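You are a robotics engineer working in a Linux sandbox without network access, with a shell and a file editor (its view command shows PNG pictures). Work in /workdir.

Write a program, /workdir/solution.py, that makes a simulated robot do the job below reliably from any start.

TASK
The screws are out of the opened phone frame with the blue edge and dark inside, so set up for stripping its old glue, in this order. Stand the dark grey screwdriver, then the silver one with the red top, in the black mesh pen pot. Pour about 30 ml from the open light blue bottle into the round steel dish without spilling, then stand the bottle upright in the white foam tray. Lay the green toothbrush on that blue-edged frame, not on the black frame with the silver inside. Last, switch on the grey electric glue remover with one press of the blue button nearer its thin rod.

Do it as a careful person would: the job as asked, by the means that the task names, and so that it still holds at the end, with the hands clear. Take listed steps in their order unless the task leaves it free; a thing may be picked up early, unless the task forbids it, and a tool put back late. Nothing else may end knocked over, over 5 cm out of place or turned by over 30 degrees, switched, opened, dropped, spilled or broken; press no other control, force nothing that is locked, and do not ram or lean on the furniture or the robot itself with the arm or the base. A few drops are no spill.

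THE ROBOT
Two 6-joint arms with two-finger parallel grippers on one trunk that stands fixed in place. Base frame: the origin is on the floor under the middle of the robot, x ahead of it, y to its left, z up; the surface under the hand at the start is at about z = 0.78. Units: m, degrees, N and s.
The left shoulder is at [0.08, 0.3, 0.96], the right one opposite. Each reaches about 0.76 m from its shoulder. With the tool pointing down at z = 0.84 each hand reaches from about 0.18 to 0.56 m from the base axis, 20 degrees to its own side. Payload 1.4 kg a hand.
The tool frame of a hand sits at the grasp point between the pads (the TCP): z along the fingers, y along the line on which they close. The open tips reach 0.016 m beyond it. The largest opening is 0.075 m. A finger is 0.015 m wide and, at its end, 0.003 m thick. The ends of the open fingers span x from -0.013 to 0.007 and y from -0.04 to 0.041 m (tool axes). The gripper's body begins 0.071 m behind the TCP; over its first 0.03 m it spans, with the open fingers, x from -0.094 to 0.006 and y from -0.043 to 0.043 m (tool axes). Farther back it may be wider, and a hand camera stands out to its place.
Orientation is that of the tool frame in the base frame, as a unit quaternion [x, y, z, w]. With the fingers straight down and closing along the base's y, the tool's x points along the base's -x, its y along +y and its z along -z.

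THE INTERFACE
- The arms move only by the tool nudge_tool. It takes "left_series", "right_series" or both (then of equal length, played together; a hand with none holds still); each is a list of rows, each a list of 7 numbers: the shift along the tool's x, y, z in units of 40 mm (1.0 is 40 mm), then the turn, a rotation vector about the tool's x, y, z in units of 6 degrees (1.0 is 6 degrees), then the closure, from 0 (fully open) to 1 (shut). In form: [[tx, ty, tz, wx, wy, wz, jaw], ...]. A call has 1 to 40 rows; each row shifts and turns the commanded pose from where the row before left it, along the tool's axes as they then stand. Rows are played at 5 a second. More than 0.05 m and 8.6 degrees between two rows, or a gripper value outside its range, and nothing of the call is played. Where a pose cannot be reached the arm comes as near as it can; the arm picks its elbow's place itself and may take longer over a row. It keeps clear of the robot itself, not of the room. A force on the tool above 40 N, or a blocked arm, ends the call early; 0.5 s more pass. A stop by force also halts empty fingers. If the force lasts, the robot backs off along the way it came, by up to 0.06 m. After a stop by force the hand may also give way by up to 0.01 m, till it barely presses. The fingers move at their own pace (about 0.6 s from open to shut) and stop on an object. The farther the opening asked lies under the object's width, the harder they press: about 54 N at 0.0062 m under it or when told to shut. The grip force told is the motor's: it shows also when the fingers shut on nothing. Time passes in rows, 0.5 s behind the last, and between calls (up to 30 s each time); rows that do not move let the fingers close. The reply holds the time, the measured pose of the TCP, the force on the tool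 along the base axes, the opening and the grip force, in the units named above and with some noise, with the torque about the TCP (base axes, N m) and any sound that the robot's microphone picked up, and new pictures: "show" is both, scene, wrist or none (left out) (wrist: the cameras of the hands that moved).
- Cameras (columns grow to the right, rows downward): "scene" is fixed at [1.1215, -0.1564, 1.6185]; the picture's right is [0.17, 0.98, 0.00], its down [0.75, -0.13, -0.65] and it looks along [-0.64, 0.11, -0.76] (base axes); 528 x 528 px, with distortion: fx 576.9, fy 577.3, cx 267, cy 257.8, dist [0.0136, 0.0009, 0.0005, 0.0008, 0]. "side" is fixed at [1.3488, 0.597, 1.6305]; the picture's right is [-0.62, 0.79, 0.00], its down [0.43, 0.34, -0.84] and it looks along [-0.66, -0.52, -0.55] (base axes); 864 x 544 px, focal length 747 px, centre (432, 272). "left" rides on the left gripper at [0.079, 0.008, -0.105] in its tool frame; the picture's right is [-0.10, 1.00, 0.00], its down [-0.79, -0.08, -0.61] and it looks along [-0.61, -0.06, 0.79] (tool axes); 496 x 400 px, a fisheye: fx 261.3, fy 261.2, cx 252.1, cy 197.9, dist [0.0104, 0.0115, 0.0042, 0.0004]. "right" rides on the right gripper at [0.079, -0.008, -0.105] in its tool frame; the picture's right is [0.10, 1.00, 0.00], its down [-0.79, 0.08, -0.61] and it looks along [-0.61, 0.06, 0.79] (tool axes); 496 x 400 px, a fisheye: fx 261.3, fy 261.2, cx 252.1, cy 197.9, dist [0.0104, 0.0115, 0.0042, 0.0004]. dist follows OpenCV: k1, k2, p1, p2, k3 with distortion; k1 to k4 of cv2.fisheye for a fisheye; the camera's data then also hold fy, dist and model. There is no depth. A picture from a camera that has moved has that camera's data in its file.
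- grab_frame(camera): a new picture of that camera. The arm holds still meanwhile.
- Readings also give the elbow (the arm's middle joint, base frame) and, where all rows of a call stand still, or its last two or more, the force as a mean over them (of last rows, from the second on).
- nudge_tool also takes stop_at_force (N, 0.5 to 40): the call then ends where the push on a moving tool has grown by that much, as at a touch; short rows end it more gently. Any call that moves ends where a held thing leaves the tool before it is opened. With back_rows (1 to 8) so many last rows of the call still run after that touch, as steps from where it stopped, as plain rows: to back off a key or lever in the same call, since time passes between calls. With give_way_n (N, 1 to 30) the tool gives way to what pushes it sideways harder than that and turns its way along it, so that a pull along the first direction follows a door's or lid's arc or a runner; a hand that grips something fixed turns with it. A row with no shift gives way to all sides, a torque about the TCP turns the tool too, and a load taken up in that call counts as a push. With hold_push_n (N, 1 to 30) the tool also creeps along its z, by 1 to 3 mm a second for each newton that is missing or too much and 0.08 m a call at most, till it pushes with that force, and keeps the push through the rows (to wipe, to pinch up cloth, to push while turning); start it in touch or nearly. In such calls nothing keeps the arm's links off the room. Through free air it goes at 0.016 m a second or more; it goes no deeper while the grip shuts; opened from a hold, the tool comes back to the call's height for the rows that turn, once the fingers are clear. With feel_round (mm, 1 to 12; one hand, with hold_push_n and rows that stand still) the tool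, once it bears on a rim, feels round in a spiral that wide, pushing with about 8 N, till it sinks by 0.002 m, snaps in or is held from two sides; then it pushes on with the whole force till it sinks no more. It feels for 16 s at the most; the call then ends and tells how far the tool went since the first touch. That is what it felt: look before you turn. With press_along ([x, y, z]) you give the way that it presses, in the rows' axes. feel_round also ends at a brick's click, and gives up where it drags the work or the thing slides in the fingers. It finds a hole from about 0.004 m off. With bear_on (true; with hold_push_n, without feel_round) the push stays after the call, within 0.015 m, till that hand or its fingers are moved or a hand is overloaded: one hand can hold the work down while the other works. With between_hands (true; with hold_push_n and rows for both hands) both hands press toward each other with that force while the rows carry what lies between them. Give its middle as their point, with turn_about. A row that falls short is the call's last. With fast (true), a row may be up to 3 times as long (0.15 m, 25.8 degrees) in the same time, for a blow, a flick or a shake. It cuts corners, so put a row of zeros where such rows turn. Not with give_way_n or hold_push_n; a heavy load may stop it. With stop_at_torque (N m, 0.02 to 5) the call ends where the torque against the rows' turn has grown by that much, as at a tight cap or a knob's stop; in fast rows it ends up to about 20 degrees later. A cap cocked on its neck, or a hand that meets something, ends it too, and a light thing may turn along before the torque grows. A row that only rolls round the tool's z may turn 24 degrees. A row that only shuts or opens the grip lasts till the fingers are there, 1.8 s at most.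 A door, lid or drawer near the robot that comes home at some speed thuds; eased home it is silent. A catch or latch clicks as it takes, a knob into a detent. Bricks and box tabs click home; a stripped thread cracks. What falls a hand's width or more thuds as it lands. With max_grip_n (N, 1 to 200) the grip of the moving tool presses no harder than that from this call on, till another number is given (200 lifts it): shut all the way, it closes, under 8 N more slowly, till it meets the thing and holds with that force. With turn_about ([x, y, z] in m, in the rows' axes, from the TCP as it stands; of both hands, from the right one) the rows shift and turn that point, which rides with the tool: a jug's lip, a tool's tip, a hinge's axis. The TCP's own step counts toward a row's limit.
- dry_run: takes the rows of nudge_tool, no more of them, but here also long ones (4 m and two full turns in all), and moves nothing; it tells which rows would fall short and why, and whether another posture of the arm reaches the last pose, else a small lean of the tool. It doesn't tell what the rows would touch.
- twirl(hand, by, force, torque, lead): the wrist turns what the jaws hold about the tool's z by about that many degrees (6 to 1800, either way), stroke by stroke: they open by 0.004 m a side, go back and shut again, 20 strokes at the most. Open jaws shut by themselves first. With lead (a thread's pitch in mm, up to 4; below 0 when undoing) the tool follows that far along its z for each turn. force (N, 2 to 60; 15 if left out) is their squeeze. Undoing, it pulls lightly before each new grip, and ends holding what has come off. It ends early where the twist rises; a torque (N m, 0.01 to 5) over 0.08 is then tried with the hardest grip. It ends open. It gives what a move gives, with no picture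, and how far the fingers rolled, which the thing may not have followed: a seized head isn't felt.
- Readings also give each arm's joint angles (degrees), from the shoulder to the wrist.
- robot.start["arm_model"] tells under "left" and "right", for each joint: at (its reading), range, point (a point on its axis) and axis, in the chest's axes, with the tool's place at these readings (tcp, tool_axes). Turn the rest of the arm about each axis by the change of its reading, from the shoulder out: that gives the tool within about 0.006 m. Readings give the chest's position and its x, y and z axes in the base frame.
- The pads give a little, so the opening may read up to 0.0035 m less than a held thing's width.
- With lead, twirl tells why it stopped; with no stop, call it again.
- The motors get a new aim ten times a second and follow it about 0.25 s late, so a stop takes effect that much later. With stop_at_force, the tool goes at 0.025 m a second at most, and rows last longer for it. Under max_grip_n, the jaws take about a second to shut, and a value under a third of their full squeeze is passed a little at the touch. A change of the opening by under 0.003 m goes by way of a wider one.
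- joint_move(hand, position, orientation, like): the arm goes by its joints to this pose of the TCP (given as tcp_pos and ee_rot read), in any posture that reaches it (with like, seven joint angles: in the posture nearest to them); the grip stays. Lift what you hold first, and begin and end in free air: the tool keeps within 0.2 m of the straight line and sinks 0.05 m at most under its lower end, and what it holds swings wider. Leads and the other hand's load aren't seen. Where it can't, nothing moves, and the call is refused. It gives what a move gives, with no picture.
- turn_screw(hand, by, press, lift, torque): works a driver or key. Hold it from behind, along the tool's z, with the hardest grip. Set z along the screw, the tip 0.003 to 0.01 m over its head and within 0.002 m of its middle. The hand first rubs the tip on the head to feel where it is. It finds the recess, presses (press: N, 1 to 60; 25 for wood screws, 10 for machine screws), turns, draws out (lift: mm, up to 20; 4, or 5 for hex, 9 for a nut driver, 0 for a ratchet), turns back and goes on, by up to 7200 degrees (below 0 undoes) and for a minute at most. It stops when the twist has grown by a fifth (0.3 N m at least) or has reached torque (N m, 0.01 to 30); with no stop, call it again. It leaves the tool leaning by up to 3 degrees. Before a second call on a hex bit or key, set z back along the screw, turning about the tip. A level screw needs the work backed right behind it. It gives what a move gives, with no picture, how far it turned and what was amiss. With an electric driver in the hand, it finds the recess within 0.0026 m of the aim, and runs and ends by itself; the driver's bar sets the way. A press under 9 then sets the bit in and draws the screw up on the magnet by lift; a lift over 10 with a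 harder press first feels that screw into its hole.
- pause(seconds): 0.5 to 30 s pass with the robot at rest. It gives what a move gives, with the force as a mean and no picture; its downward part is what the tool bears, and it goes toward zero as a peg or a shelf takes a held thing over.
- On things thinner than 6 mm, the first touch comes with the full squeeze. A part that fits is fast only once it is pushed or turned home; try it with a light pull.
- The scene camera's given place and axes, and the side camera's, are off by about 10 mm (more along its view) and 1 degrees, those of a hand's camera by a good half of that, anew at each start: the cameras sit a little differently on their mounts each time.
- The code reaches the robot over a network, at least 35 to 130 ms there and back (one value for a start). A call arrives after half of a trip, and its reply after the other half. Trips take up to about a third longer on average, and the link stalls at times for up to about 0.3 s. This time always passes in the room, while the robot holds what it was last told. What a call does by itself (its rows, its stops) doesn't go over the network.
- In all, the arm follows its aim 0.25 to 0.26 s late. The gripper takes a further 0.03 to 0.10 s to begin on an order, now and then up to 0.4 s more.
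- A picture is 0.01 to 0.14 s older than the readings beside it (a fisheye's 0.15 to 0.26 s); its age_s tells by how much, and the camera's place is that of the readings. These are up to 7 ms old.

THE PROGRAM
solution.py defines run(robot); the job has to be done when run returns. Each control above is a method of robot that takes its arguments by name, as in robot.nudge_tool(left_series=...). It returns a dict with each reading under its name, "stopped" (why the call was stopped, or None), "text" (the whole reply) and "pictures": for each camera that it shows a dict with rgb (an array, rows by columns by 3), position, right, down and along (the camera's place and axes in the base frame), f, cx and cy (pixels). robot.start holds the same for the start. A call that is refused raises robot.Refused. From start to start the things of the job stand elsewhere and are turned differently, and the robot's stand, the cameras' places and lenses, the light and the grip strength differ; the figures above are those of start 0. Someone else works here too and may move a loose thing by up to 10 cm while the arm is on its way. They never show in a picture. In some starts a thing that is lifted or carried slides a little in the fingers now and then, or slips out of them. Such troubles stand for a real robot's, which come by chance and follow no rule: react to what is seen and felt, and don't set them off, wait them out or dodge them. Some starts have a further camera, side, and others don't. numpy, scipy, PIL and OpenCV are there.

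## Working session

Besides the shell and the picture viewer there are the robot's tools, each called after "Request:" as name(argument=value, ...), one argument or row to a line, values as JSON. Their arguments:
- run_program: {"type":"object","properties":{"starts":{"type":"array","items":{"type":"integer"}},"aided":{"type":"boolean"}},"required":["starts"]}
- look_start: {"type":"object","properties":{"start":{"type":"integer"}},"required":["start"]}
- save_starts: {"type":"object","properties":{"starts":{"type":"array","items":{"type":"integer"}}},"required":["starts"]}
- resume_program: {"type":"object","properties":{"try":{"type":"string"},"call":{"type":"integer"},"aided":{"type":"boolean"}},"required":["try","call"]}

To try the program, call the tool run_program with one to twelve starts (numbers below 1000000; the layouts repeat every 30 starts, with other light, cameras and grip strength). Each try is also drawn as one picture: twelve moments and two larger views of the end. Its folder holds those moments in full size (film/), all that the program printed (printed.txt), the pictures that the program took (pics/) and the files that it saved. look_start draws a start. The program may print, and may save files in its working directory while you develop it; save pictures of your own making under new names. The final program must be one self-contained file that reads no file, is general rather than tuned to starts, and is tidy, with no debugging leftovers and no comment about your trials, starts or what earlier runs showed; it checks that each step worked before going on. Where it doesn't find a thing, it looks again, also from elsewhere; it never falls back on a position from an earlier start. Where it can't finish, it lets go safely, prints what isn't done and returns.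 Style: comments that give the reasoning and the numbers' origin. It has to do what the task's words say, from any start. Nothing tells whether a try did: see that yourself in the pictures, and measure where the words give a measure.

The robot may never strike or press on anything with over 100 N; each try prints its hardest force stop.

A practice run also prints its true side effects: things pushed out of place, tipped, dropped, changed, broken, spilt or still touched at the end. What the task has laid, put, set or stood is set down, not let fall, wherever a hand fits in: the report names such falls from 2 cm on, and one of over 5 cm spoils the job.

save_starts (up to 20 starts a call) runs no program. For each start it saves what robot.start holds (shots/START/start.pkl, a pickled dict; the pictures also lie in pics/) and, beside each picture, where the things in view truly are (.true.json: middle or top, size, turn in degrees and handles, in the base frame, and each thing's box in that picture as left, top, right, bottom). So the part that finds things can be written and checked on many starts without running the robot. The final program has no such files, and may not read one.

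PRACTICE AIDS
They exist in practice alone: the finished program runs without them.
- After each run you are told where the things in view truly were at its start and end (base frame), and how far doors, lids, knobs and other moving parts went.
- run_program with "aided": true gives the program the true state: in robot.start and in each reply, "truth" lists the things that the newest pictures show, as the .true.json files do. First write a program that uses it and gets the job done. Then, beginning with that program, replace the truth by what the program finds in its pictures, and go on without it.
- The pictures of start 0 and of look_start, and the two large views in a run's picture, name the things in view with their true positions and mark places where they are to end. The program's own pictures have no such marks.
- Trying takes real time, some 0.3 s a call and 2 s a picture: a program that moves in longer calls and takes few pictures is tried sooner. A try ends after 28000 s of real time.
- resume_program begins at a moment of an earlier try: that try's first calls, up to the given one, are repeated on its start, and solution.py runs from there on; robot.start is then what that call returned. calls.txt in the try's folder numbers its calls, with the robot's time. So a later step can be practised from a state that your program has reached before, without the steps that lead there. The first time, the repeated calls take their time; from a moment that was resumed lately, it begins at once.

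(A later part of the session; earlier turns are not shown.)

```bash
cd /workdir && cat src/d_sight.py src/e_gauge.py src/z_dev.py src/z_res.py
```

```text
# ---------------------------------------------------------------------------
# Finding things: each is a set of coloured patches in space, fitted to all pictures at once
# ---------------------------------------------------------------------------

def spots(xs, ys, z):
    """Sample points as rows of x, y, z and a sideways shift, which only round outlines need."""
    return np.stack(combinations(xs, ys, z, 0.0), 1)


def ring(radii, z, x=0.0, count=24):
    angle, radius = combinations(np.arange(count) * 2 * np.pi / count, radii)
    return np.stack(np.broadcast_arrays(x + radius * np.cos(angle), radius * np.sin(angle), z, 0.0), 1)


def border(x, y, z):
    along = np.linspace(-0.9, 0.9, 9)
    return np.vstack([spots(x * along, [-y, y], z), spots([-x, x], y * along[::2], z)])


def flanks(xs, aside):
    """Points on both sides of the x axis, as it is seen."""
    return np.stack(combinations(xs, 0.0, 0.0, [-aside, aside]), 1)


def skirt(points):
    """Points beside a rim. From one side the thing's wall hides them, so its foot may stand in."""
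    return np.array([points, points * [1, 1, 0, 1]])


def opposite(points):
    """Points round the end of an upright thing. It hides half of them, so those across from them may stand in."""
    return np.array([points, points * [-1, -1, 1, 1]]) + [0, 0, 0, 1e-6]   # which makes them an outline


def lathe(axis, places, radii):
    """Points just inside and just outside the outline of a round part, from wherever it is seen."""
    along = np.linspace(places[0], places[-1], 3 + int((places[-1] - places[0]) / 0.007))
    radius = np.interp(along, places, radii)
    centres = along[:, None] * np.eye(3)[axis]
    inner = np.maximum(radius - 0.0015, 0)
    return [np.vstack([np.c_[centres, sign * aside] for aside in asides for sign in (-1, 1)])
            for asides in ((inner, 0.35 * inner), (radius + 0.0015, radius + 0.0035))]


def rod(axis, places, radii):
    """Balls that fill a round thing."""
    along = np.linspace(places[0], places[-1], 2 + int((places[-1] - places[0]) / 0.008))
    return balls(along[:, None] * np.eye(3)[axis], np.interp(along, places, radii))


class Model:
    """A kind of thing. Its look is made of patches that have a colour (+1) or must not have it (-1).

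    The first patch surrounds the model's origin, or the point `level` above it; the search starts
    there and tries so many `turns`. A thing to be carried has a `shape`, and a tall one a `tube`.
    It is best seen from the two `slants` (radians off the vertical).
    """

    def __init__(self, name, patches, level=0.007, rest=np.eye(4), axis=0, turns=1,
                 shape=np.zeros((1, 4)), tube=None, spills=False, slants=(0.0, 0.6)):
        self.name, self.patches, self.level, self.axis, self.turns = name, patches, level, axis, turns
        self.shape, self.tube, self.spills, self.slants = shape, tube, spills, slants
        self.rest = shift(z=BENCH) @ rest   # its pose when it rests on the bench at the base's origin

    def lying(self, x, y, yaw):
        return shift(x, y) @ turn("z", yaw) @ self.rest

    def rate(self, patch, frames, views):
        """How well one patch fits, from 0 to 1, for each of these poses of the thing."""
        points, shade, sign = patch
        layers, points = len(points) if points.ndim == 3 else 1, points.reshape(-1, 4)
        centres = apply(frames, points[:, :3]).astype(np.float32)
        total = weights = 0
        for view in views:
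            where, worth = centres, view.detail(frames[:, :3, 3])
            if points[:, 3].any():   # an outline is only good when it is seen from the side
                across = np.cross(frames[:, :3, self.axis], unit(frames[:, :3, 3] - view.eye))
                where = centres + (points[:, 3:] * unit(across)[:, None]).astype(np.float32)
                worth = worth * (1.0 if isinstance(view, TopView) else (across ** 2).sum(1))
            seen = view.sample(view.tones, where)
            seen = seen.reshape(len(frames), layers, -1, 4)
            weight = seen[..., 3].min(1) * worth[:, None]
            total = total + (weight * (sign * (likeness(seen, shade) - 0.5)).max(1)).sum(1)
            weights = weights + weight.sum(1)
        return 0.5 + total / (weights + 0.01 * weight.shape[1])   # what no picture shows is undecided

    def score(self, frames, views):
        """The harmonic mean over the patches, which one bad patch pulls down."""
        return 1 / np.mean([1 / (0.1 + self.rate(patch, frames, views)) for patch in self.patches], 0) - 0.1

    def fit(self, posed, guess, spread, views, rounds=7):
        """Improve the numbers from which `posed` makes a pose, by trying random ones near the best."""
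        random, spread = np.random.default_rng(0), np.array(spread, float)
        first, scale = guess, spread + 1e-9
        for _ in range(rounds):
            trials = guess + spread * random.normal(size=(50 * len(spread), len(spread)))
            # What the pictures leave open stays as it was guessed.
            cost = 0.004 * np.square((trials - first) / scale).sum(1) - self.score(posed(*trials.T), views)
            elite = trials[np.argsort(cost)[:5 * len(spread)]]
            guess, spread = elite.mean(0), 0.3 * spread + 0.8 * elite.std(0)
        return self.score(posed(*guess)[None], views)[0], guess

    def sift(self, cells, views, top, budget):
        """Rows of x, y, turn and cost for the promising poses on these cells; each patch weeds out more.

        The top view is enough for flat things. It smears the tall, round ones, but those need no turns.
        """
        cell, yaw = combinations(np.arange(len(cells)), np.arange(self.turns) * 2 * np.pi / self.turns)
        guesses, flat = np.c_[cells[cell, :2], yaw, 0 * yaw], self.turns > 1
        views, least = ([top], 0.2) if flat else (views, 0.45)
        for points, shade, sign in self.patches:
            if flat:
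                points = points.reshape(-1, 4)
                points = points[abs(points[:, 2] + self.rest[2, 3] - top.grid[0, 0, 2]) < 0.013]
            if len(points) and len(guesses):
                # While there are many guesses, some of the points will do. An odd stride takes both sides.
                stride = int(points.size * len(guesses) * len(views) / budget) | 1
                rate = self.rate((points[..., ::stride, :], shade, sign), self.lying(*guesses.T[:3]), views)
                guesses[:, 3] += 1 / (0.1 + rate)
                guesses = guesses[rate > least]
        return guesses

    def candidates(self, views, top):
        """The most promising places and turns that differ from each other."""
        cells = top.grid[::2, ::2][(top.on_bench & (likeness(top.tones, self.patches[0][1]) > 0.3))[::2, ::2]]
        parts = 1 + len(cells) * self.turns // 20000   # which keeps the memory small
        budget = (6e6 if self.turns > 1 else 12e6) / parts
        guesses = np.vstack([self.sift(cells[k::parts], views, top, budget) for k in range(parts)])
        guesses = guesses[np.argsort(guesses[:, 3]), :3]
        distinct = []
        while len(guesses) and len(distinct) < 8:
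            distinct.append(guesses[0])
            guesses = guesses[(np.linalg.norm(guesses[:, :2] - guesses[0, :2], axis=1) > 0.02)
                              | (np.cos(guesses[:, 2] - guesses[0, 2]) < 0.5)]
        return distinct

    def refit(self, frame, views, spread=0.002, rounds=7):
        """The best score and resting pose near this one."""
        place = frame[:3, 3]
        views = sorted(views, key=lambda view: -view.detail(place) * view.sample(view.usable, place[None])[0])[:6]
        spread = [spread, spread, 12 * spread] if self.turns > 1 else [2 * spread, 2 * spread, 0]
        score, guess = self.fit(self.lying, np.r_[place[:2], heading(frame)], spread, views, rounds)
        return score, self.lying(*guess)

    def find(self, views, top):
        """Scores and poses at which the thing may be resting on the bench, the best first."""
        rough = [self.refit(self.lying(*guess), views, 0.004, 3) for guess in self.candidates(views, top)]
        rough.sort(key=lambda fit: -fit[0])
        return sorted((self.refit(frame, views) for _, frame in rough[:3]), key=lambda fit: -fit[0])


class TopView(View):
    """The bench as from straight above, sharp at one height: the median of each cell's best views."""

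    CELL = 0.0015

    def __init__(self, views, level, low, high):
        self.grid = plan_grid(*(np.arange(low[k], high[k], self.CELL) for k in (0, 1)), BENCH + level)
        self.frame = shift(x=2.0, z=1000.0)   # a hair toward the scene camera, so that outlines agree with it
        self.tones = np.concatenate([self.median(views, strip) for strip in np.array_split(self.grid, 16)])
        ground = cv2.erode(self.shows(GROUND).astype(np.uint8), np.ones((9, 9)))
        self.on_bench = np.zeros(ground.shape, np.uint8)
        if ground.any():
            cv2.fillConvexPoly(self.on_bench, cv2.convexHull(cv2.findNonZero(ground)), 1)
        self.on_bench = cv2.dilate(self.on_bench, np.ones((31, 31))) > 0

    @staticmethod
    def median(views, cells):
        seen = np.array([view.sample(view.tones, cells.astype(np.float32)) for view in views])
        weights = seen[..., 3] * [view.detail(cells) for view in views]
        seen = np.take_along_axis(seen, np.argsort(-weights, 0)[:5, ..., None], 0)
        count = (seen[..., 3] > 0.99).sum(0)
        seen = np.sort(np.where(seen[..., 3:] > 0.99, seen, 9), 0)
        tones = np.take_along_axis(seen, np.maximum(count - 1, 0)[None, ..., None] // 2, 0)[0]
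        tones[..., 3] = count > 0
        return tones

    def pixels(self, points):
        return ((points - self.grid[0, 0]) / self.CELL)[..., 1::-1]

    def detail(self, points):
        return np.ones(points.shape[:-1])


def round_part(axis, places, radii, shade, stout=1.0):
    """The two patches of a round part: its colour inside its outline, and not just outside."""
    inside, outside = lathe(axis, places, radii)
    return [(inside, shade, 1), (outside * [1, 1, 1, stout], shade, -1)]


def tip_surround(x):
    """Bare ground on both sides of a screwdriver's bit, which ends at x, and beyond it."""
    return (np.vstack([spots(x - np.array([0, 0.006, 0.012, 0.018]), [-0.005, 0.005], 0.004),
                       spots(x + np.array([0.004, 0.007]), 0, 0)]) * [1, 1, 0, 1], GROUND, 1)


# All sizes are measured in close pictures of the things. The screwdrivers' x runs toward the tip,
# and their wide caps tilt them by 2 degrees.
GREY_DRIVER = Model("dark grey screwdriver", [
    *round_part(0, [-0.023, 0.023, 0.031], [0.0062, 0.0062, 0.003], DARK), tip_surround(0.053),
    *round_part(0, [-0.052, -0.026], [0.0045, 0.0045], DARK), (flanks(np.linspace(-0.02, 0.03, 6), 0.011), GROUND, 1),
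    (flanks([-0.064, -0.06, -0.056], 0.0068), DARK, 1),
    (spots(np.linspace(0.035, 0.05, 5), 0, 0), GROUND, -1)], rest=shift(z=0.0068) @ turn("y", 0.035), turns=90,
    shape=rod(0, [-0.06, -0.05, 0.023, 0.034, 0.053], [0.009, 0.006, 0.006, 0.002, 0.002]))
SILVER_DRIVER = Model("silver screwdriver", [
    (flanks([-0.003, 0, 0.003], 0.0058), RED, 1), *round_part(0, [0.009, 0.062], [0.0047, 0.0047], SILVER),
    tip_surround(0.133), *round_part(0, [0.064, 0.07, 0.091, 0.103], [0.0047, 0.0057, 0.0057, 0.003], SILVER),
    (flanks([-0.008, 0.008], 0.0065), RED, -1),
    (spots(np.linspace(0.108, 0.13, 6), 0, 0), GROUND, -1)], rest=shift(z=0.0085) @ turn("y", 0.035), turns=90,
    shape=rod(0, [0.0, 0.01, 0.095, 0.106, 0.133], [0.0075, 0.005, 0.006, 0.002, 0.002]))
# The toothbrush is 11 mm thick one way and 15 mm the other, and may lie either way.
TOOTHBRUSH = Model("green toothbrush", [
    *round_part(0, [-0.029, 0.0, 0.025], [0.0055, 0.006, 0.0045], GREEN, 1.25),
    *round_part(0, [-0.074, -0.033], [0.0055, 0.0055], DARK, 1.2),
    (lathe(0, [-0.09, -0.078], [0.004, 0.0055])[0], GREEN, 1),
    (spots(np.linspace(0.03, 0.05, 5), 0, 0), GREEN, 1)], rest=shift(z=0.006), turns=90,
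    shape=rod(0, [-0.09, 0.09], [0.008, 0.008]))
POT = Model("pen pot", [
    (ring([0.015, 0.036], 0.003), DARK, 1), (skirt(ring([0.0425, 0.046], 0.098)), DARK, -1),
    (ring(0.039, 0.096, count=48), DARK, 1), (ring([0.0425, 0.045], 0.099), DARK, -1),
    (skirt(ring(0.05, 0.098)), GROUND, 1)], tube=(0.04, 0.098, 0.003))
# The bottle's label covers one side from 62 mm up. Its neck is black inside. Seen from steeply
# above, its sides mirror the bench.
BOTTLE = Model("light blue bottle", [
    (np.stack(combinations(0.0, 0.0, np.linspace(0.008, 0.048, 9), [-0.0145, 0.0145]), 1), LIGHT_BLUE, 1),
    (lathe(2, [0.01, 0.088], [0.0183, 0.0183])[1], LIGHT_BLUE, -1), (ring(0.01, 0.016, count=8), LIGHT_BLUE, 1),
    (ring([0.003, 0.007], 0.118, count=12), LIGHT_BLUE + BLACK, 1), (opposite(ring(0.012, 0.122)), LIGHT_BLUE + BLACK, -1),
    (opposite(ring(0.022, 0.0)), LIGHT_BLUE, -1)], 0.028, axis=2, spills=True, slants=(0.7, 0.85),
    shape=rod(2, [0.012, 0.09, 0.108, 0.116], [0.019, 0.019, 0.011, 0.011]), tube=(0.019, 0.123, 0.019))
DISH = Model("steel dish", [
    (ring([0.008, 0.02], 0.015), SILVER, 1), (ring([0.039, 0.043], 0.025), STEEL, 1),
    (skirt(ring(0.047, 0.025)), STEEL, -1), (skirt(ring([0.049, 0.055], 0.025)), GROUND, 1)], 0.028,
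    tube=(0.046, 0.025, 0.046))
TRAY = Model("white foam tray", [
    *((spots(xs, [-0.025, 0, 0.025], 0.005), WHITE, 1) for xs in ([-0.04, 0, 0.04], [-0.072, -0.06], [0.06, 0.072])),
    (border(0.087, 0.043, 0.014), SILVER, 1), (skirt(border(0.092, 0.048, 0.014)), SILVER, -1),
    (skirt(border(0.097, 0.053, 0.014)), GROUND, 1)], turns=60)
FRAME = Model("blue-edged phone frame", [
    (spots(np.linspace(-0.035, 0.034, 6), [-0.02, 0, 0.02], 0.005), DARK, 1),
    (spots(np.linspace(-0.06, 0.06, 13), [-0.0305, 0.0305], 0.007), SILVER, 1),
    (spots(0.041, np.linspace(-0.024, 0.024, 9), 0.006), SILVER, 1),
    (spots([-0.056, -0.05, 0.049, 0.053], [-0.015, 0, 0.015], 0.005), DARK, 1),
    (border(0.085, 0.042, 0.008), GROUND, 1)], turns=90)
# Its origin lies under the power button; the rod points along x and the other button is 42 mm back.
REMOVER = Model("glue remover", [
    (ring(0.0035, 0.028, count=12), BLUE, 1), (ring(0.0035, 0.028, -0.042, 12), BLUE, 1),
    (np.vstack([ring(radius, 0.028, x, 8) for x in (0, -0.042) for radius in (0.008, 0.011)]), BLUE, -1),
    (spots([-0.072, -0.066, -0.06, -0.054], [-0.006, 0, 0.006], 0.026), STEEL, 1),
    (spots([0.035, 0.045, 0.055], [-0.006, 0.006], 0.014), GROUND, 1),
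    (spots(np.linspace(0.025, 0.08, 12), 0, 0.014), GROUND, -1)], 0.028, turns=72)
THINGS = [GREY_DRIVER, SILVER_DRIVER, TOOTHBRUSH, POT, BOTTLE, DISH, TRAY, FRAME, REMOVER]


def face(radii, x):
    """Rings on a screwdriver's end."""
    return ring(radii, x, count=16)[:, [2, 0, 1, 3]]


# The same things as they look in their places. In the pot, the caps' faces show: the grey driver's
# is light with a dark edge, and the silver one's is red. Both have a dark cross in the middle.
POTTED = {
    GREY_DRIVER: Model(GREY_DRIVER.name, [
        (face([0.0045, 0.0055], -0.066), CAP, 1), (face(0.0083, -0.065), CAP, -1), (face(0.0008, -0.066), CAP, -1)]),
    SILVER_DRIVER: Model(SILVER_DRIVER.name, [
        (face([0.0045, 0.006], -0.004), CRIMSON, 1), (face(0.0105, -0.001), CRIMSON, -1)])}
LAID_BRUSH = Model(TOOTHBRUSH.name, [TOOTHBRUSH.patches[k] for k in (0, 1, 2, 4, 5)], rest=shift(z=0.017), turns=90)
STOOD_BOTTLE = Model(BOTTLE.name, BOTTLE.patches, 0.028, shift(z=0.004), axis=2, slants=BOTTLE.slants)


class Gauge:
    """Measures the clear liquid in the dish by how far refraction lifts the shiny edge of its floor."""

    # The inside as radius and height over the floor, measured in close pictures:
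    # a flat floor, a fillet, and a sloping wall up to the rim.
    INSIDE = np.array([[0.0, 0.0], [0.0328, 0.0], [0.0355, 0.0009], [0.0376, 0.0033], [0.0445, 0.0233]])
    RIM, INDEX = 0.045, 1.35   # the rim's outer radius; water bends light by 1.33 and alcohol by 1.37

    def __init__(self, view, dish, known):
        """Take a picture with a `known` amount as the reference. Later ones must be from the same place."""
        self.camera, self.lookout = view.camera, pose(position=-dish[:3, 3]) @ view.tool
        self.depths = np.linspace(0, 0.015, 151)
        areas = np.pi * np.interp(self.depths[1:], *self.INSIDE[1:, ::-1].T) ** 2
        self.volumes = 1e6 * self.depths[1] * np.r_[0, np.cumsum(areas)]
        self.reference = self.edges(view, self.rim(view, dish), np.interp(known, self.volumes, self.depths))

    def rim(self, view, dish):
        """The middle of the rim as this very picture shows it, to a fraction of a pixel."""
        centre, outward = dish[:3, 3] + DISH.tube[1] * UP, ring(1.0, 0.0, count=120)[:, :3]
        for reach in (0.008, 0.003, 0.002):
            steps = np.linspace(-reach, reach, 41)
            colours = view.sample(view.smooth, centre + outward[:, None] * (self.RIM + steps)[:, None])
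            # Going outward, grey steel turns to orange: the bench, or its mirror image in the outer wall.
            rise = ndimage.gaussian_filter1d(colours[..., 0] - colours[..., 2], 0.008 / reach, order=1)
            rays = centre + self.RIM * outward - view.eye
            slopes = outward - UP * ((outward * rays).sum(1) / rays[:, 2])[:, None]
            found, move = steps[rise.argmax(1)], np.zeros(3)
            for tolerance in (reach, 0.001, 0.0004, 0.0004):
                weight = rise.max(1).clip(0) / (1 + ((found - slopes @ move) / tolerance) ** 2)
                move = np.linalg.lstsq(slopes * weight[:, None], found * weight, rcond=None)[0]
            centre = centre + move
        return centre

    def edges(self, view, rim, depth):
        """How the brightness changes across the far fillet, looked up where this depth would show it."""
        radii = np.linspace(0.029, 0.0392, 52)
        heights = np.interp(radii, *self.INSIDE.T)
        angles = np.arctan2(*(rim - view.eye)[1::-1]) + np.linspace(-1.1, 1.1, 100)[:, None]
        points = rim + np.stack(np.broadcast_arrays(radii * np.cos(angles), radii * np.sin(angles),
                                                    heights - self.INSIDE[-1, 1]), -1)
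        rays = unit(points - view.eye)
        bent = np.sqrt(self.INDEX ** 2 - 1 + rays[..., 2] ** 2)   # Snell's law
        lift = np.maximum(depth - heights, 0) * (1 / abs(rays[..., 2]) - 1 / bent)
        shade = view.sample(view.tones, points + lift[..., None] * rays * [1, 1, 0])[..., 0]
        return unit(ndimage.gaussian_filter1d(shade.mean(0), 1.5, order=1))

    def read(self, view, dish):
        """The millilitres in the dish, and how well (0 to 1) its floor then matches the reference."""
        rim = self.rim(view, dish)
        matches = [self.edges(view, rim, depth) @ self.reference for depth in self.depths]
        return self.volumes[np.argmax(matches)], max(matches)

import pickle, time, traceback, io, sys, glob
JOB=[];FIX=[np.eye(4)]
TRUE={'dark grey screwdriver':'grey precision screwdriver','silver screwdriver':'silver precision screwdriver','green toothbrush':'cleaning toothbrush','light blue bottle':'alcohol bottle','pen pot':'pen pot','steel dish':'steel screw dish','blue-edged phone frame':'blue phone frame','glue remover':'glue remover power button'}
CENTRE={'dark grey screwdriver':[-.0065,0,0],'silver screwdriver':[.0645,0,0],'green toothbrush':[0,0,0],'light blue bottle':[0,0,.061]}
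def tie(job):
    pairs=[(job.robot.truth[TRUE[m.name]]['centre'][:2],f[:2,3]) for m,f in job.places.items() if m in(POT,DISH,FRAME,REMOVER,BOTTLE,TOOTHBRUSH) and TRUE[m.name] in job.robot.truth]
    pairs=[p for p in pairs if np.linalg.norm(p[0]-p[1])<.035]
    if len(pairs)>2:
        a,b=np.array(pairs).swapaxes(0,1);A,B=(a-a.mean(0))@[1,1j],(b-b.mean(0))@[1,1j];R=turn('z',np.angle((B*A.conj()).sum()))
        FIX[0]=shift(*b.mean(0))@R@shift(*-a.mean(0));P('   [tie]',show(FIX[0]),(1000*(apply(FIX[0],np.c_[a,0*a[:,0]])[:,:2]-b)).round(0).tolist())
class Rec:
    def __init__(s,robot): s.robot=robot;s.start=robot.start;s.Refused=robot.Refused;s.log=[('start',{},robot.start)];s.truth={};s.held=np.zeros(4);s.base=0;s.see(robot.start)
    def see(s,r):
        T=[t for t in r.get('truth',None) or [] if 'centre' in t];names=[t['name'] for t in T]
        for t in T:
            if any(w in t['name'] for w in('band','swivel','pick','pin','phone screw','board','battery','leg','rod')) or t['name']=='phone': continue
            o=s.truth.setdefault(t['name'],t);held=None
            if JOB:
                for arm in JOB[0].arms.values():
                    if arm.thing and TRUE[arm.thing.name]==t['name']: held=arm
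            if held and held.side+'_tcp_pos' in r:
                tool=JOB[0].survey.correct(held.side,pose(Rotation.from_quat(r[held.side+'_ee_rot']).as_matrix(),r[held.side+'_tcp_pos']))
                th=tool@held.hold;c=apply(FIX[0],np.array([t['centre']]))[0];mid=CENTRE[held.thing.name]
                e=1000*(apply(inverse(tool),c[None])[0]-apply(held.hold,np.array([mid]))[0])
                tilt=np.degrees(np.arccos(th[2,2])) if held.thing is BOTTLE else np.degrees(np.arcsin(abs(th[2,0])))
                now=np.r_[e,t.get('tilt',0)-tilt]
                if abs(now-s.held).max()>2.5 or 'pictures' in r and r['pictures']: P('   [held]',s.base+len(s.log)-1,'err',e.round(0),'tilt',t.get('tilt'),'%.1f'%tilt,'w',r[held.side+'_grip_width']);s.held=now
                s.truth[t['name']]=t
            elif not held and np.linalg.norm(np.subtract(o['centre'],t['centre']))>.004:
                P('   [truth]',t['name'],o['centre'],'->',t['centre'],t.get('yaw'),t.get('tilt'),'call',s.base+len(s.log)-1);s.truth[t['name']]=t
    def __getattr__(s,n):
        def f(**k):
            r=getattr(s.robot,n)(**k);s.log.append((n,k,{a:b for a,b in r.items() if a not in('pictures','text')}));s.see(r)
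            if r.get('stopped') or any('sound' in key or 'heard' in key for key in r): P('   [call %d]'%(s.base+len(s.log)-1),r.get('stopped'),{key:v for key,v in r.items() if 'sound' in key or 'heard' in key})
            return r
        return f
    def save(s): pickle.dump(s.log,open('log.pkl','wb'))
np.set_printoptions(suppress=True,precision=3,linewidth=200)
F=open('out.txt','w');NV=[0];REC=[None]
def P(*a): print(*a,file=F,flush=True)
def show(a):
    if isinstance(a,Model): return a.name
    if isinstance(a,View):
        NV[0]+=1;cv2.imwrite('v%03d.png'%NV[0],a.lens['rgb'][...,::-1]);pickle.dump((a.camera,a.lens,a.told_tool,a.tool,a.frame,REC[0] and len(REC[0].log)-1),open('v%03d.pkl'%NV[0],'wb'));return '<v%03d %s>'%(NV[0],a.camera)
    if isinstance(a,list) and a and isinstance(a[0],View): return ' '.join(map(show,a))
    if isinstance(a,np.ndarray) and a.shape==(4,4): return '(%.1f %.1f %.1f |%.0f)'%(*(1000*a[:3,3]),np.degrees(heading(a)))
    if isinstance(a,(float,np.floating)): return '%.4f'%a
    return str(a)
import resource
RSS=lambda:resource.getrusage(resource.RUSAGE_SELF).ru_maxrss//1000
T0=time.time()
def note(*a): P('%4d %4.0f %4.0f'%(REC[0].base+len(REC[0].log)-1,time.process_time(),time.time()-T0) if REC[0] else '',*map(show,a))
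def _view(t):
    cam,lens,tt,tool,frame,wob,us=t;v=View(cam,lens);v.told_tool,v.tool,v.frame,v.wobble=tt,tool,frame,wob;v.usable=us.astype(np.float32);v.tones[...,3]=v.usable;return v
class Pk(pickle.Pickler):
    def persistent_id(s,o):
        if isinstance(o,Rec): return 'robot'
        if isinstance(o,Model): return [k for k,v in globals().items() if v is o][0]
        if (isinstance(o,type) or o is _view) and globals().get(o.__name__) is o and o.__module__==Rec.__module__: return o.__name__
    def reducer_override(s,o):
        if type(o) is View: return _view,((o.camera,o.lens,o.told_tool,o.tool,o.frame,o.wobble,o.usable.astype(np.uint8)),)
        return NotImplemented
def load(path,robot):
    class Un(pickle.Unpickler):
        def persistent_load(s,k): return robot if k=='robot' else globals()[k]
    n,job=Un(open(path,'rb')).load()
    if robot is not None: robot.base=n
    S=job.survey
    if not hasattr(S,'recent'): S.recent=[];S.sightings={(S.views[v],m):r for (v,m),r in S.sightings.items()}
    return job
def check(job,name):
    if name in '01': return
    if not JOB: JOB.append(job);tie(job)
    n=job.robot.base+len(job.robot.log)-1;Pk(open('ck_%s.pkl'%name,'wb')).dump((n,job));P('== checkpoint',name,'call',n,'rss',RSS())
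exp=run
def run(robot):
    robot=REC[0]=Rec(robot)
    try: exp(robot)
    except Exception: P(traceback.format_exc()); print('EXC')
    finally: P('== end rss',RSS());robot.save()
def exp(robot):
    job=load('/workdir/runs/020_start5/ck_4.pkl',robot)
    for m in (BOTTLE,):
        job.room.tubes.pop(m.name,None)
        views=job.survey.views
        job.remember(m,m.find(views,TopView(views,m.level,*job.EXTENT))[0][1]); note(m,job.places[m])
    job.work(STEPS[4:])
```

```bash
cd /workdir && cat src/f_cell.py src/g_ways.py; cat off.py ed.py sheet.py
```

```text
# ---------------------------------------------------------------------------
# Getting to know the bench
# ---------------------------------------------------------------------------

class Cell:
    """The robot at its bench: both arms, the calibration and the obstacles."""

    def __init__(self, robot):
        self.robot, self.room = robot, Room()
        self.survey = Survey({side: Chain(robot.start, side) for side in SIDES})
        self.arms = {side: Arm(robot, side, self.survey, self.room) for side in SIDES}
        self.arms["left"].other, self.arms["right"].other = self.arms["right"], self.arms["left"]
        self.fixed = [camera for camera in ("scene", "side") if camera in robot.start["pictures"]]

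    def overview(self):
        """New pictures from the fixed cameras."""
        return [self.survey.place(View(camera, self.robot.grab_frame(camera=camera)["pictures"][camera]))
                for camera in self.fixed]

    def rest_pose(self, arm):
        """High and drawn in, where the hand hides nothing and is clear of the tallest thing."""
        return shift(0.27, arm.chain.base[1], BENCH + 0.33) @ turn("y", -0.6) @ DOWN

    def park(self, arm):
        if np.linalg.norm((arm.tool - self.rest_pose(arm))[:3, 3]) > 0.03:
            arm.travel(self.rest_pose(arm))

    def rise(self, arm):
        """Leave the start posture. Nothing is known of the bench yet, so the way is upward."""
        rest, straight = arm.chain.backward(self.rest_pose(arm)), arm.chain.backward(shift(z=0.04) @ arm.tool)
        # A tightly folded arm has its camera against itself: it leans back as a whole and stretches its wrist.
        folded = arm.q + np.radians([[0, -12, 0, 0, 0, 0], [0, -12, 0, -15, 0, 0]])
        for first in (straight[None], folded):
            # The elbow has to open before the wrist bends.
            path = np.vstack([first, np.r_[rest[:3], min(first[-1, 3], rest[3]), rest[4:]], rest])
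            if not np.isnan(path).any() and arm.allowed(path):
                return arm.drive(path)
        self.park(arm)

    def look_round(self, arm, count):
        """Take pictures of the bench from postures as unlike each other as possible."""
        survey = self.survey
        mine = [view for view in survey.views if view.camera == arm.side]
        tried = [np.nan_to_num(arm.chain.backward(view.tool)) for view in mine]
        size = 2500
        tools = (shift(*arm.chain.base[:2]) @ turn("z", arm.random.uniform(-1.3, 1.3, size))
                 @ shift(x=arm.random.uniform(0.25, 0.55, size), z=BENCH + arm.random.uniform(0.14, 0.36, size))
                 @ turn("y", -arm.random.uniform(-0.1, 0.7, size)) @ turn("x", arm.random.uniform(-0.45, 0.45, size))
                 @ DOWN @ turn("z", arm.random.uniform(-1.6, 1.6, size)))
        q = arm.chain.backward(tools)
        good = arm.slack(q) > 0.12
        good[good] = arm.gap(q[good], FULL_OPEN) > 0.035
        tools, q = tools[good], q[good]
        # How many of the marks near this arm each picture would show, within 0.45 m and 45 degrees.
        marks = survey.marks[np.linalg.norm(survey.marks - arm.chain.base, axis=1) < 0.72]
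        lines = apply(inverse(tools @ inverse(mine[0].tool) @ mine[0].frame), marks)
        far = np.linalg.norm(lines, axis=-1)
        shown = ((far < 0.45) & (lines[..., 2] > 0.7 * far) & (lines[..., 1] < 0)).sum(1)
        good = shown >= np.percentile(shown, 60)
        tools, q, chosen = tools[good], q[good], []
        for _ in range(count):
            unlike = np.linalg.norm((q[:, None] - np.array(tried)) * [1.3, 1.3, 1, 1, 1.3, 0.7], axis=-1).min(1)
            chosen.append(unlike.argmax())
            tried.append(q[chosen[-1]])
        arm.opening, views = FULL_OPEN, []
        while chosen:
            nearest = min(chosen, key=lambda k: abs(q[k] - arm.q).max())
            chosen.remove(nearest)
            arm.travel(tools[nearest])
            views.append(survey.add(arm.look()))
        return views

    def get_bearings(self):
        """Calibrate the cameras and the arms, and map the obstacles."""
        pictures = self.robot.start["pictures"]
        for arm in self.arms.values():
            self.rise(arm)
        for view in self.overview():
            self.survey.add(view)
        for side, arm in self.arms.items():
            told = pose(Rotation.from_quat(self.robot.start[side + "_ee_rot"]).as_matrix(),
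                        self.robot.start[side + "_tcp_pos"])
            self.survey.add(View(side, pictures[side], told, self.robot.start[side + "_grip_width"]))
        for side, arm in self.arms.items():
            self.look_round(arm, 4)             # above everything that could stand there
            self.room.carve(self.survey.views)
            self.look_round(arm, 3)             # lower, now that the obstacles are known
            self.survey.find_tips([view for view in self.survey.views if view.camera == side][1:])
            self.park(arm)
        self.room.carve(self.survey.views)

    def watch(self):
        """New pictures from the fixed cameras, without what the arms hide."""
        bulk = np.vstack([arm.bulk() for arm in self.arms.values()])
        return [view.hide(bulk) for view in self.overview()]

    def viewpoint(self, arms, point, slant, leeway=1.1, far=0.19, avoid=()):
        """An arm and its pose for a close view of a point: `slant` off the vertical, unlike those in `avoid`."""
        options = []
        for size, farthest in ((1500, 1.6), (20000, 1.6), (20000, 2.6)):
            for arm in arms:
                draw = arm.random.uniform
                slants = draw(max(slant - leeway, 0), min(slant + leeway, 1.1), size * (12 if arm.thing else 1))[:60000]
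                swing, roll = draw(-np.pi, np.pi, (2, len(slants)))
                ray, away = turn("z", swing) @ turn("y", slants), far * draw(1, farthest, len(slants))
                # The point is to lie in the picture's upper half, clear of the fingers and beside any load.
                beside = draw(0.45, 0.6, len(slants)) * np.sign(draw(-1, 1, len(slants))) * bool(arm.thing)
                tools = (pose(position=point) @ ray @ shift(z=away) @ turn("z", roll)
                         @ DOWN @ turn("x", beside) @ turn("y", 0.36) @ shift(-0.079, 0, 0.105))
                q = arm.chain.backward(tools)
                cost = (abs(slants - slant) + 4 * away + 0.1 * abs(q - arm.q).max(1) + 0.3 * bool(arm.thing)
                        + 6 * np.max([0 * away] + [ray[:, :3, 2] @ unit(view.eye - point) - 0.8 for view in avoid], 0))
                good = np.flatnonzero(arm.slack(q) > 0.08)
                if arm.thing and arm.thing.spills:
                    good = good[(tools[good] @ arm.hold)[:, 2, 2] > np.cos(SAFE_TILT)]
                good = good[np.argsort(cost[good])[:600]]
                good = good[arm.gap(q[good], None if arm.thing else FULL_OPEN) > 0.03] if len(good) else good
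                options += [(cost[k], arm, tools[k]) for k in good[:1]]
            if options:
                return min(options, key=lambda option: option[0])[1:]
        raise Setback("no hand can get a close view")

    def peek(self, point, slant=0.0, **options):
        """A close picture of a point, by whichever hand has the better view."""
        with self.room.wary():
            low = [arm for arm in self.arms.values() if arm.gap(arm.q) < 0.01]
        for arm in low:
            self.park(arm)
        with self.room.wary():
            arm, tool = self.viewpoint(self.arms.values(), point, slant, **options)
            self.park(arm.other)
            if not arm.thing:
                arm.opening = FULL_OPEN
            arm.travel(tool)
        return self.survey.tie(arm.look())


# ---------------------------------------------------------------------------
# Ways to grasp and to put down. Each is a function of a few free numbers, with their bounds.
# ---------------------------------------------------------------------------

BOTTLE_LIP = np.array([0.009, 0, 0.12])
ENTRY_TILT = 50   # degrees; pouring begins and ends here, well before anything flows


def optimise(merit, bounds, random):
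    """The numbers with the highest merit: one wide random search, then variations on the best."""
    low, high = np.array(bounds, float).T
    trials = random.uniform(low, high, (1000 * len(low), len(low)))
    for spread in np.geomspace(0.1, 0.012, 4 + len(low)):
        values = merit(trials.T)
        best = trials[np.argsort(-values)[:10]]
        if values.max() < -5:   # nothing is even within reach
            break
        trials = np.repeat(best, 20, 0) + spread * (high - low) * random.normal(size=(200, len(low)))
        leap = random.random(trials.shape) < 0.5 / len(low)
        trials = np.where(leap, random.uniform(low, high, trials.shape), np.clip(trials, low, high))
        trials[::20] = best
    return values.max(), best[0]


class Pinch:
    """Across a slim thing, with the hand tilted along it and the fingertips 1 mm over the bench."""

    def __init__(self, along, width, most_tilt):
        self.along, self.width, self.bounds = along, width, [(-min(most_tilt, 0.6), most_tilt), (0, 1)]

    def tools(self, frame, tilt, flip):
        middle = (frame @ shift(x=self.along))[..., :3, 3]
        # Where the thing's axis crosses a finger's two edges, from the corner at the straight one.
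        # The tip is 10 mm wide and the other edge slants by 0.59.
        up = middle[..., 2] - BENCH - 0.001 + 0.01 * np.minimum(np.sin(tilt), 0)
        ends = up * np.tan(tilt), (up - 0.01 * np.sin(tilt)) * np.tan(tilt - 0.59) - 0.01 * np.cos(tilt)
        return (pose(position=middle) @ turn("z", heading(frame) + np.pi * np.round(flip))
                @ shift(x=np.mean(ends, 0), z=-up) @ turn("y", -tilt) @ DOWN @ shift(x=-FINGER_EDGE, z=-TIP))

    def fingers(self, frame, views):
        """The opening and the sideways shift that fit between the thing and its neighbours."""
        half, edges = self.width / 2, []
        steps = half + np.arange(0.004, 0.024, 0.001)
        for sign in (-1, 1):
            points = apply(frame, plan_grid(self.along + np.array([-0.006, 0, 0.006]), sign * steps, 0))
            bare = np.max([view.sample(view.shows(GROUND), points).mean(0) for view in views], 0) > 0.5
            free = steps[np.argmin(np.r_[bare[:-1], False])]
            # The fingertip is 4 mm thick; it goes midway, but 3 to 9 mm from the thing.
            edges.append(sign * np.clip((half + free - 0.004) / 2, half + 0.003, half + 0.009))
        return edges[1] - edges[0], np.mean(edges)


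class Clasp:
    """Round the bottle's body, slanting down from any side."""

    width, bounds = 0.0365, [(-np.pi, np.pi), (0.8, 1.2), (0.05, 0.08)]

    def tools(self, frame, side, tilt, height):
        return (pose(position=frame[..., :3, 3]) @ turn("z", side) @ shift(z=height) @ turn("y", -tilt)
                @ DOWN @ shift(x=0.002, z=-0.002))

    def fingers(self, frame, views):
        return FULL_OPEN, 0.0


# The screwdrivers are held at or just below their caps, so that their tips reach the pot's floor
# while the fingers are at its rim. To be turned round on the bench they are held in the middle.
GRASPS = {GREY_DRIVER: Pinch(-0.059, 0.0175, 0.75), SILVER_DRIVER: Pinch(0.026, 0.0094, 0.45),
          TOOTHBRUSH: Pinch(0.0, 0.015, 0.75), BOTTLE: Clasp()}
TURNING_GRASPS = {GREY_DRIVER: Pinch(0.005, 0.013, 0.6), SILVER_DRIVER: Pinch(0.05, 0.0094, 0.6)}


def standing(pot, model, direction, lean, spin, back, aside):
    """A screwdriver with its tip just over the pot's floor (4 mm thick), leaning toward `direction`."""
    return (pose(position=pot[:3, 3]) @ turn("z", direction) @ shift(-back, aside, 0.006) @ turn("y", lean)
            @ turn("z", spin) @ turn("y", np.pi / 2) @ shift(x=-model.shape[-1, 0]))


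def into_pot(pot, model):
    """Straight down, leaning a little so that the hand stays outside the rim."""
    def frames(*numbers):
        return shift(z=np.array([0.115, 0.03, 0])) @ standing(pot, model, *numbers)[..., None, :, :]
    aside = 0.0 if model is GREY_DRIVER else 0.022   # the second one goes beside the first
    return frames, [(-np.pi, np.pi), (0.2, 0.4), (-np.pi, np.pi), (0.005, 0.028), (-aside, aside)]


def onto_frame(frame):
    """Middle on middle and lengthwise, either way round; the frame's top is 11 mm over the bench."""
    def frames(flip, askew):
        laid = frame @ turn("z", np.pi * np.round(flip) + askew) @ shift(z=0.011 + 0.007)
        return laid[..., None, :, :] @ shift(z=np.array([0.04, 0]))
    return frames, [(0, 1), (-0.08, 0.08)]


def into_tray(tray):
    """Upright near the tray's middle; its floor is 4 mm over the bench."""
    def frames(along, spin):
        return (tray @ shift(x=along, z=0.003) @ turn("z", spin))[..., None, :, :] @ shift(z=np.array([0.05, 0]))
    return frames, [(-0.025, 0.025), (-np.pi, np.pi)]


def onto_bench(places):
    """Down onto one of these resting poses."""
    def frames(number):
        return shift(z=np.array([0.05, 0])) @ places[np.asarray(number).astype(int)][..., None, :, :]
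    return frames, [(0, len(places) - 0.01)]


def over_dish(dish):
    """Tilting about the lip, which stays 10 mm short of the dish's middle and as low as it can."""
    def frames(direction, spin, more_spin, height, tilts=(ENTRY_TILT, 65, 80, 96)):
        direction, spin, more_spin, height = (np.asarray(v)[..., None] for v in (direction, spin, more_spin, height))
        tilts = np.radians(tilts)
        # The foot stays 55 mm over the bench: the dish is 25 mm high and the arm may sag by 16 mm.
        lip = np.maximum(height, 0.055 + BOTTLE_LIP[2] * np.cos(tilts) + BOTTLE_LIP[0] * np.sin(tilts))
        return (pose(position=dish[:3, 3]) @ turn("z", direction) @ shift(x=-0.01, z=lip) @ turn("y", tilts)
                @ pose(position=-BOTTLE_LIP) @ turn("z", spin + more_spin * (tilts - 1.3)))
    return frames, [(-np.pi, np.pi), (-np.pi, np.pi), (-0.6, 0.6), (0.066, 0.09)]


def stream_gap(tools, bottles):
    """How far the falling liquid stays beyond the fingers' tips or their slanted edges."""
    stream = apply(bottles, BOTTLE_LIP[None] * UP) - np.array([0.015, 0.035, 0.06])[:, None] * UP
    x, _, z = np.moveaxis(apply(inverse(tools), stream), -1, 0)
    return np.maximum(0.64 * z - 0.77 * x - 0.012, z - TIP).min((-1, -2))


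def release_width(model):
    """How far the fingers open to let go: no wider than needed, as the pot's rim is close."""
    return 0.06 if model is BOTTLE else GRASPS[model].width + 0.012


def withdrawal(model, run):
    """The poses by which the open hand leaves, after it has put a thing down along `run`."""
    return run[..., (-1, 0), :, :] @ shift(z=-0.05 if model is BOTTLE else -0.015)


def carrying_merit(arm, model, hold, ways, numbers, before=()):
    """The merit of taking a thing along these ways; `hold` is its pose in the hand."""
    legs, load, terms = list(before), carried(hold, model.shape), []
    for frames, bounds in ways:
        things, numbers = frames(*numbers[:len(bounds)]), numbers[len(bounds):]
        run = things @ inverse(hold)[..., None, :, :]
        legs.append((run, release_width(model), load, (model.name,)))
        if model.spills and things[0, -1, 2, 2] < 0.5:
            terms.append(stream_gap(run[:, 2:], things[:, 2:]) / 0.016)
        else:
            legs.append((withdrawal(model, run), release_width(model), NOTHING, (model.name,)))
    return soft_least(np.array([arm.merit(legs), *terms]))


def fetching_merit(arm, model, frame, tool, opening, ways, numbers):
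    """The merit of grasping a thing at `frame` with the hand at `tool`, and then taking it along these ways."""
    taking = tool[:, None] @ shift(z=np.array([-0.06, 0])), opening, NOTHING, (model.name,)
    return carrying_merit(arm, model, inverse(tool) @ frame, ways, numbers, [taking])
"""offline: from off import * ; ck(path) -> job ; replay(dir, tail) runs the tail's exp on the recorded log"""
import rp,sys,os,pickle,traceback,numpy as np
G={'__name__':'offline'}
rp.code(G);os.makedirs('/tmp/off',exist_ok=True);os.chdir('/tmp/off')
exec(compile(open('/workdir/src/z_dev.py').read(),'z_dev','exec'),G);G['F']=sys.stdout;os.chdir('/workdir')
_show=G['show']
G['show']=lambda a:'<view>' if isinstance(a,G['View']) else _show(a)
G['check']=lambda *a:None
globals().update({k:v for k,v in G.items() if not k.startswith('__')})
def ck(path): return G['load'](path,None)
def V(d,n): return rp.mk(pickle.load(open(f'{d}/v{n:03d}.pkl','rb')),G)
def replay(d,tail):
    """returns the locals of every frame at the end"""
    exec(compile(open(f'/workdir/src/{tail}.py').read(),tail,'exec'),G)
    r=G['REC'][0]=G['Rec'](rp.Replay(d))
    try: G['exp'](r)
    except BaseException as e:
        print('stopped:',repr(e));tb=e.__traceback__;out={}
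        while tb: out[tb.tb_frame.f_code.co_name]=tb.tb_frame.f_locals;tb=tb.tb_next
        return out
def sub(f,a,b):
    s=open('/workdir/src/'+f).read();assert s.count(a)==1,(f,s.count(a),a);open('/workdir/src/'+f,'w').write(s.replace(a,b))
def between(f,a,b,new):
    s=open('/workdir/src/'+f).read();i=s.index(a);j=s.index(b,i) if b else len(s);open('/workdir/src/'+f,'w').write(s[:i]+new+s[j:])
import sys,cv2,numpy as np
d=sys.argv[1];ims=[]
for a in sys.argv[3:]:
    im=cv2.imread(f'{d}/v{int(a):03d}.png' if a.isdigit() else f'{d}/{a}');im=cv2.resize(im,None,fx=400/im.shape[0],fy=400/im.shape[0],interpolation=cv2.INTER_AREA)
    o=np.zeros((400,496,3),np.uint8);w=im.shape[1];im=im[:,max(0,(w-496)//2):][:,:496];o[:,:im.shape[1]]=im;cv2.putText(o,a,(5,20),0,.6,(0,255,255),2);ims.append(o)
n=int(sys.argv[2])
while len(ims)%n: ims.append(0*ims[0])
cv2.imwrite('view/s.png',np.vstack([np.hstack(ims[i:i+n]) for i in range(0,len(ims),n)]))
```

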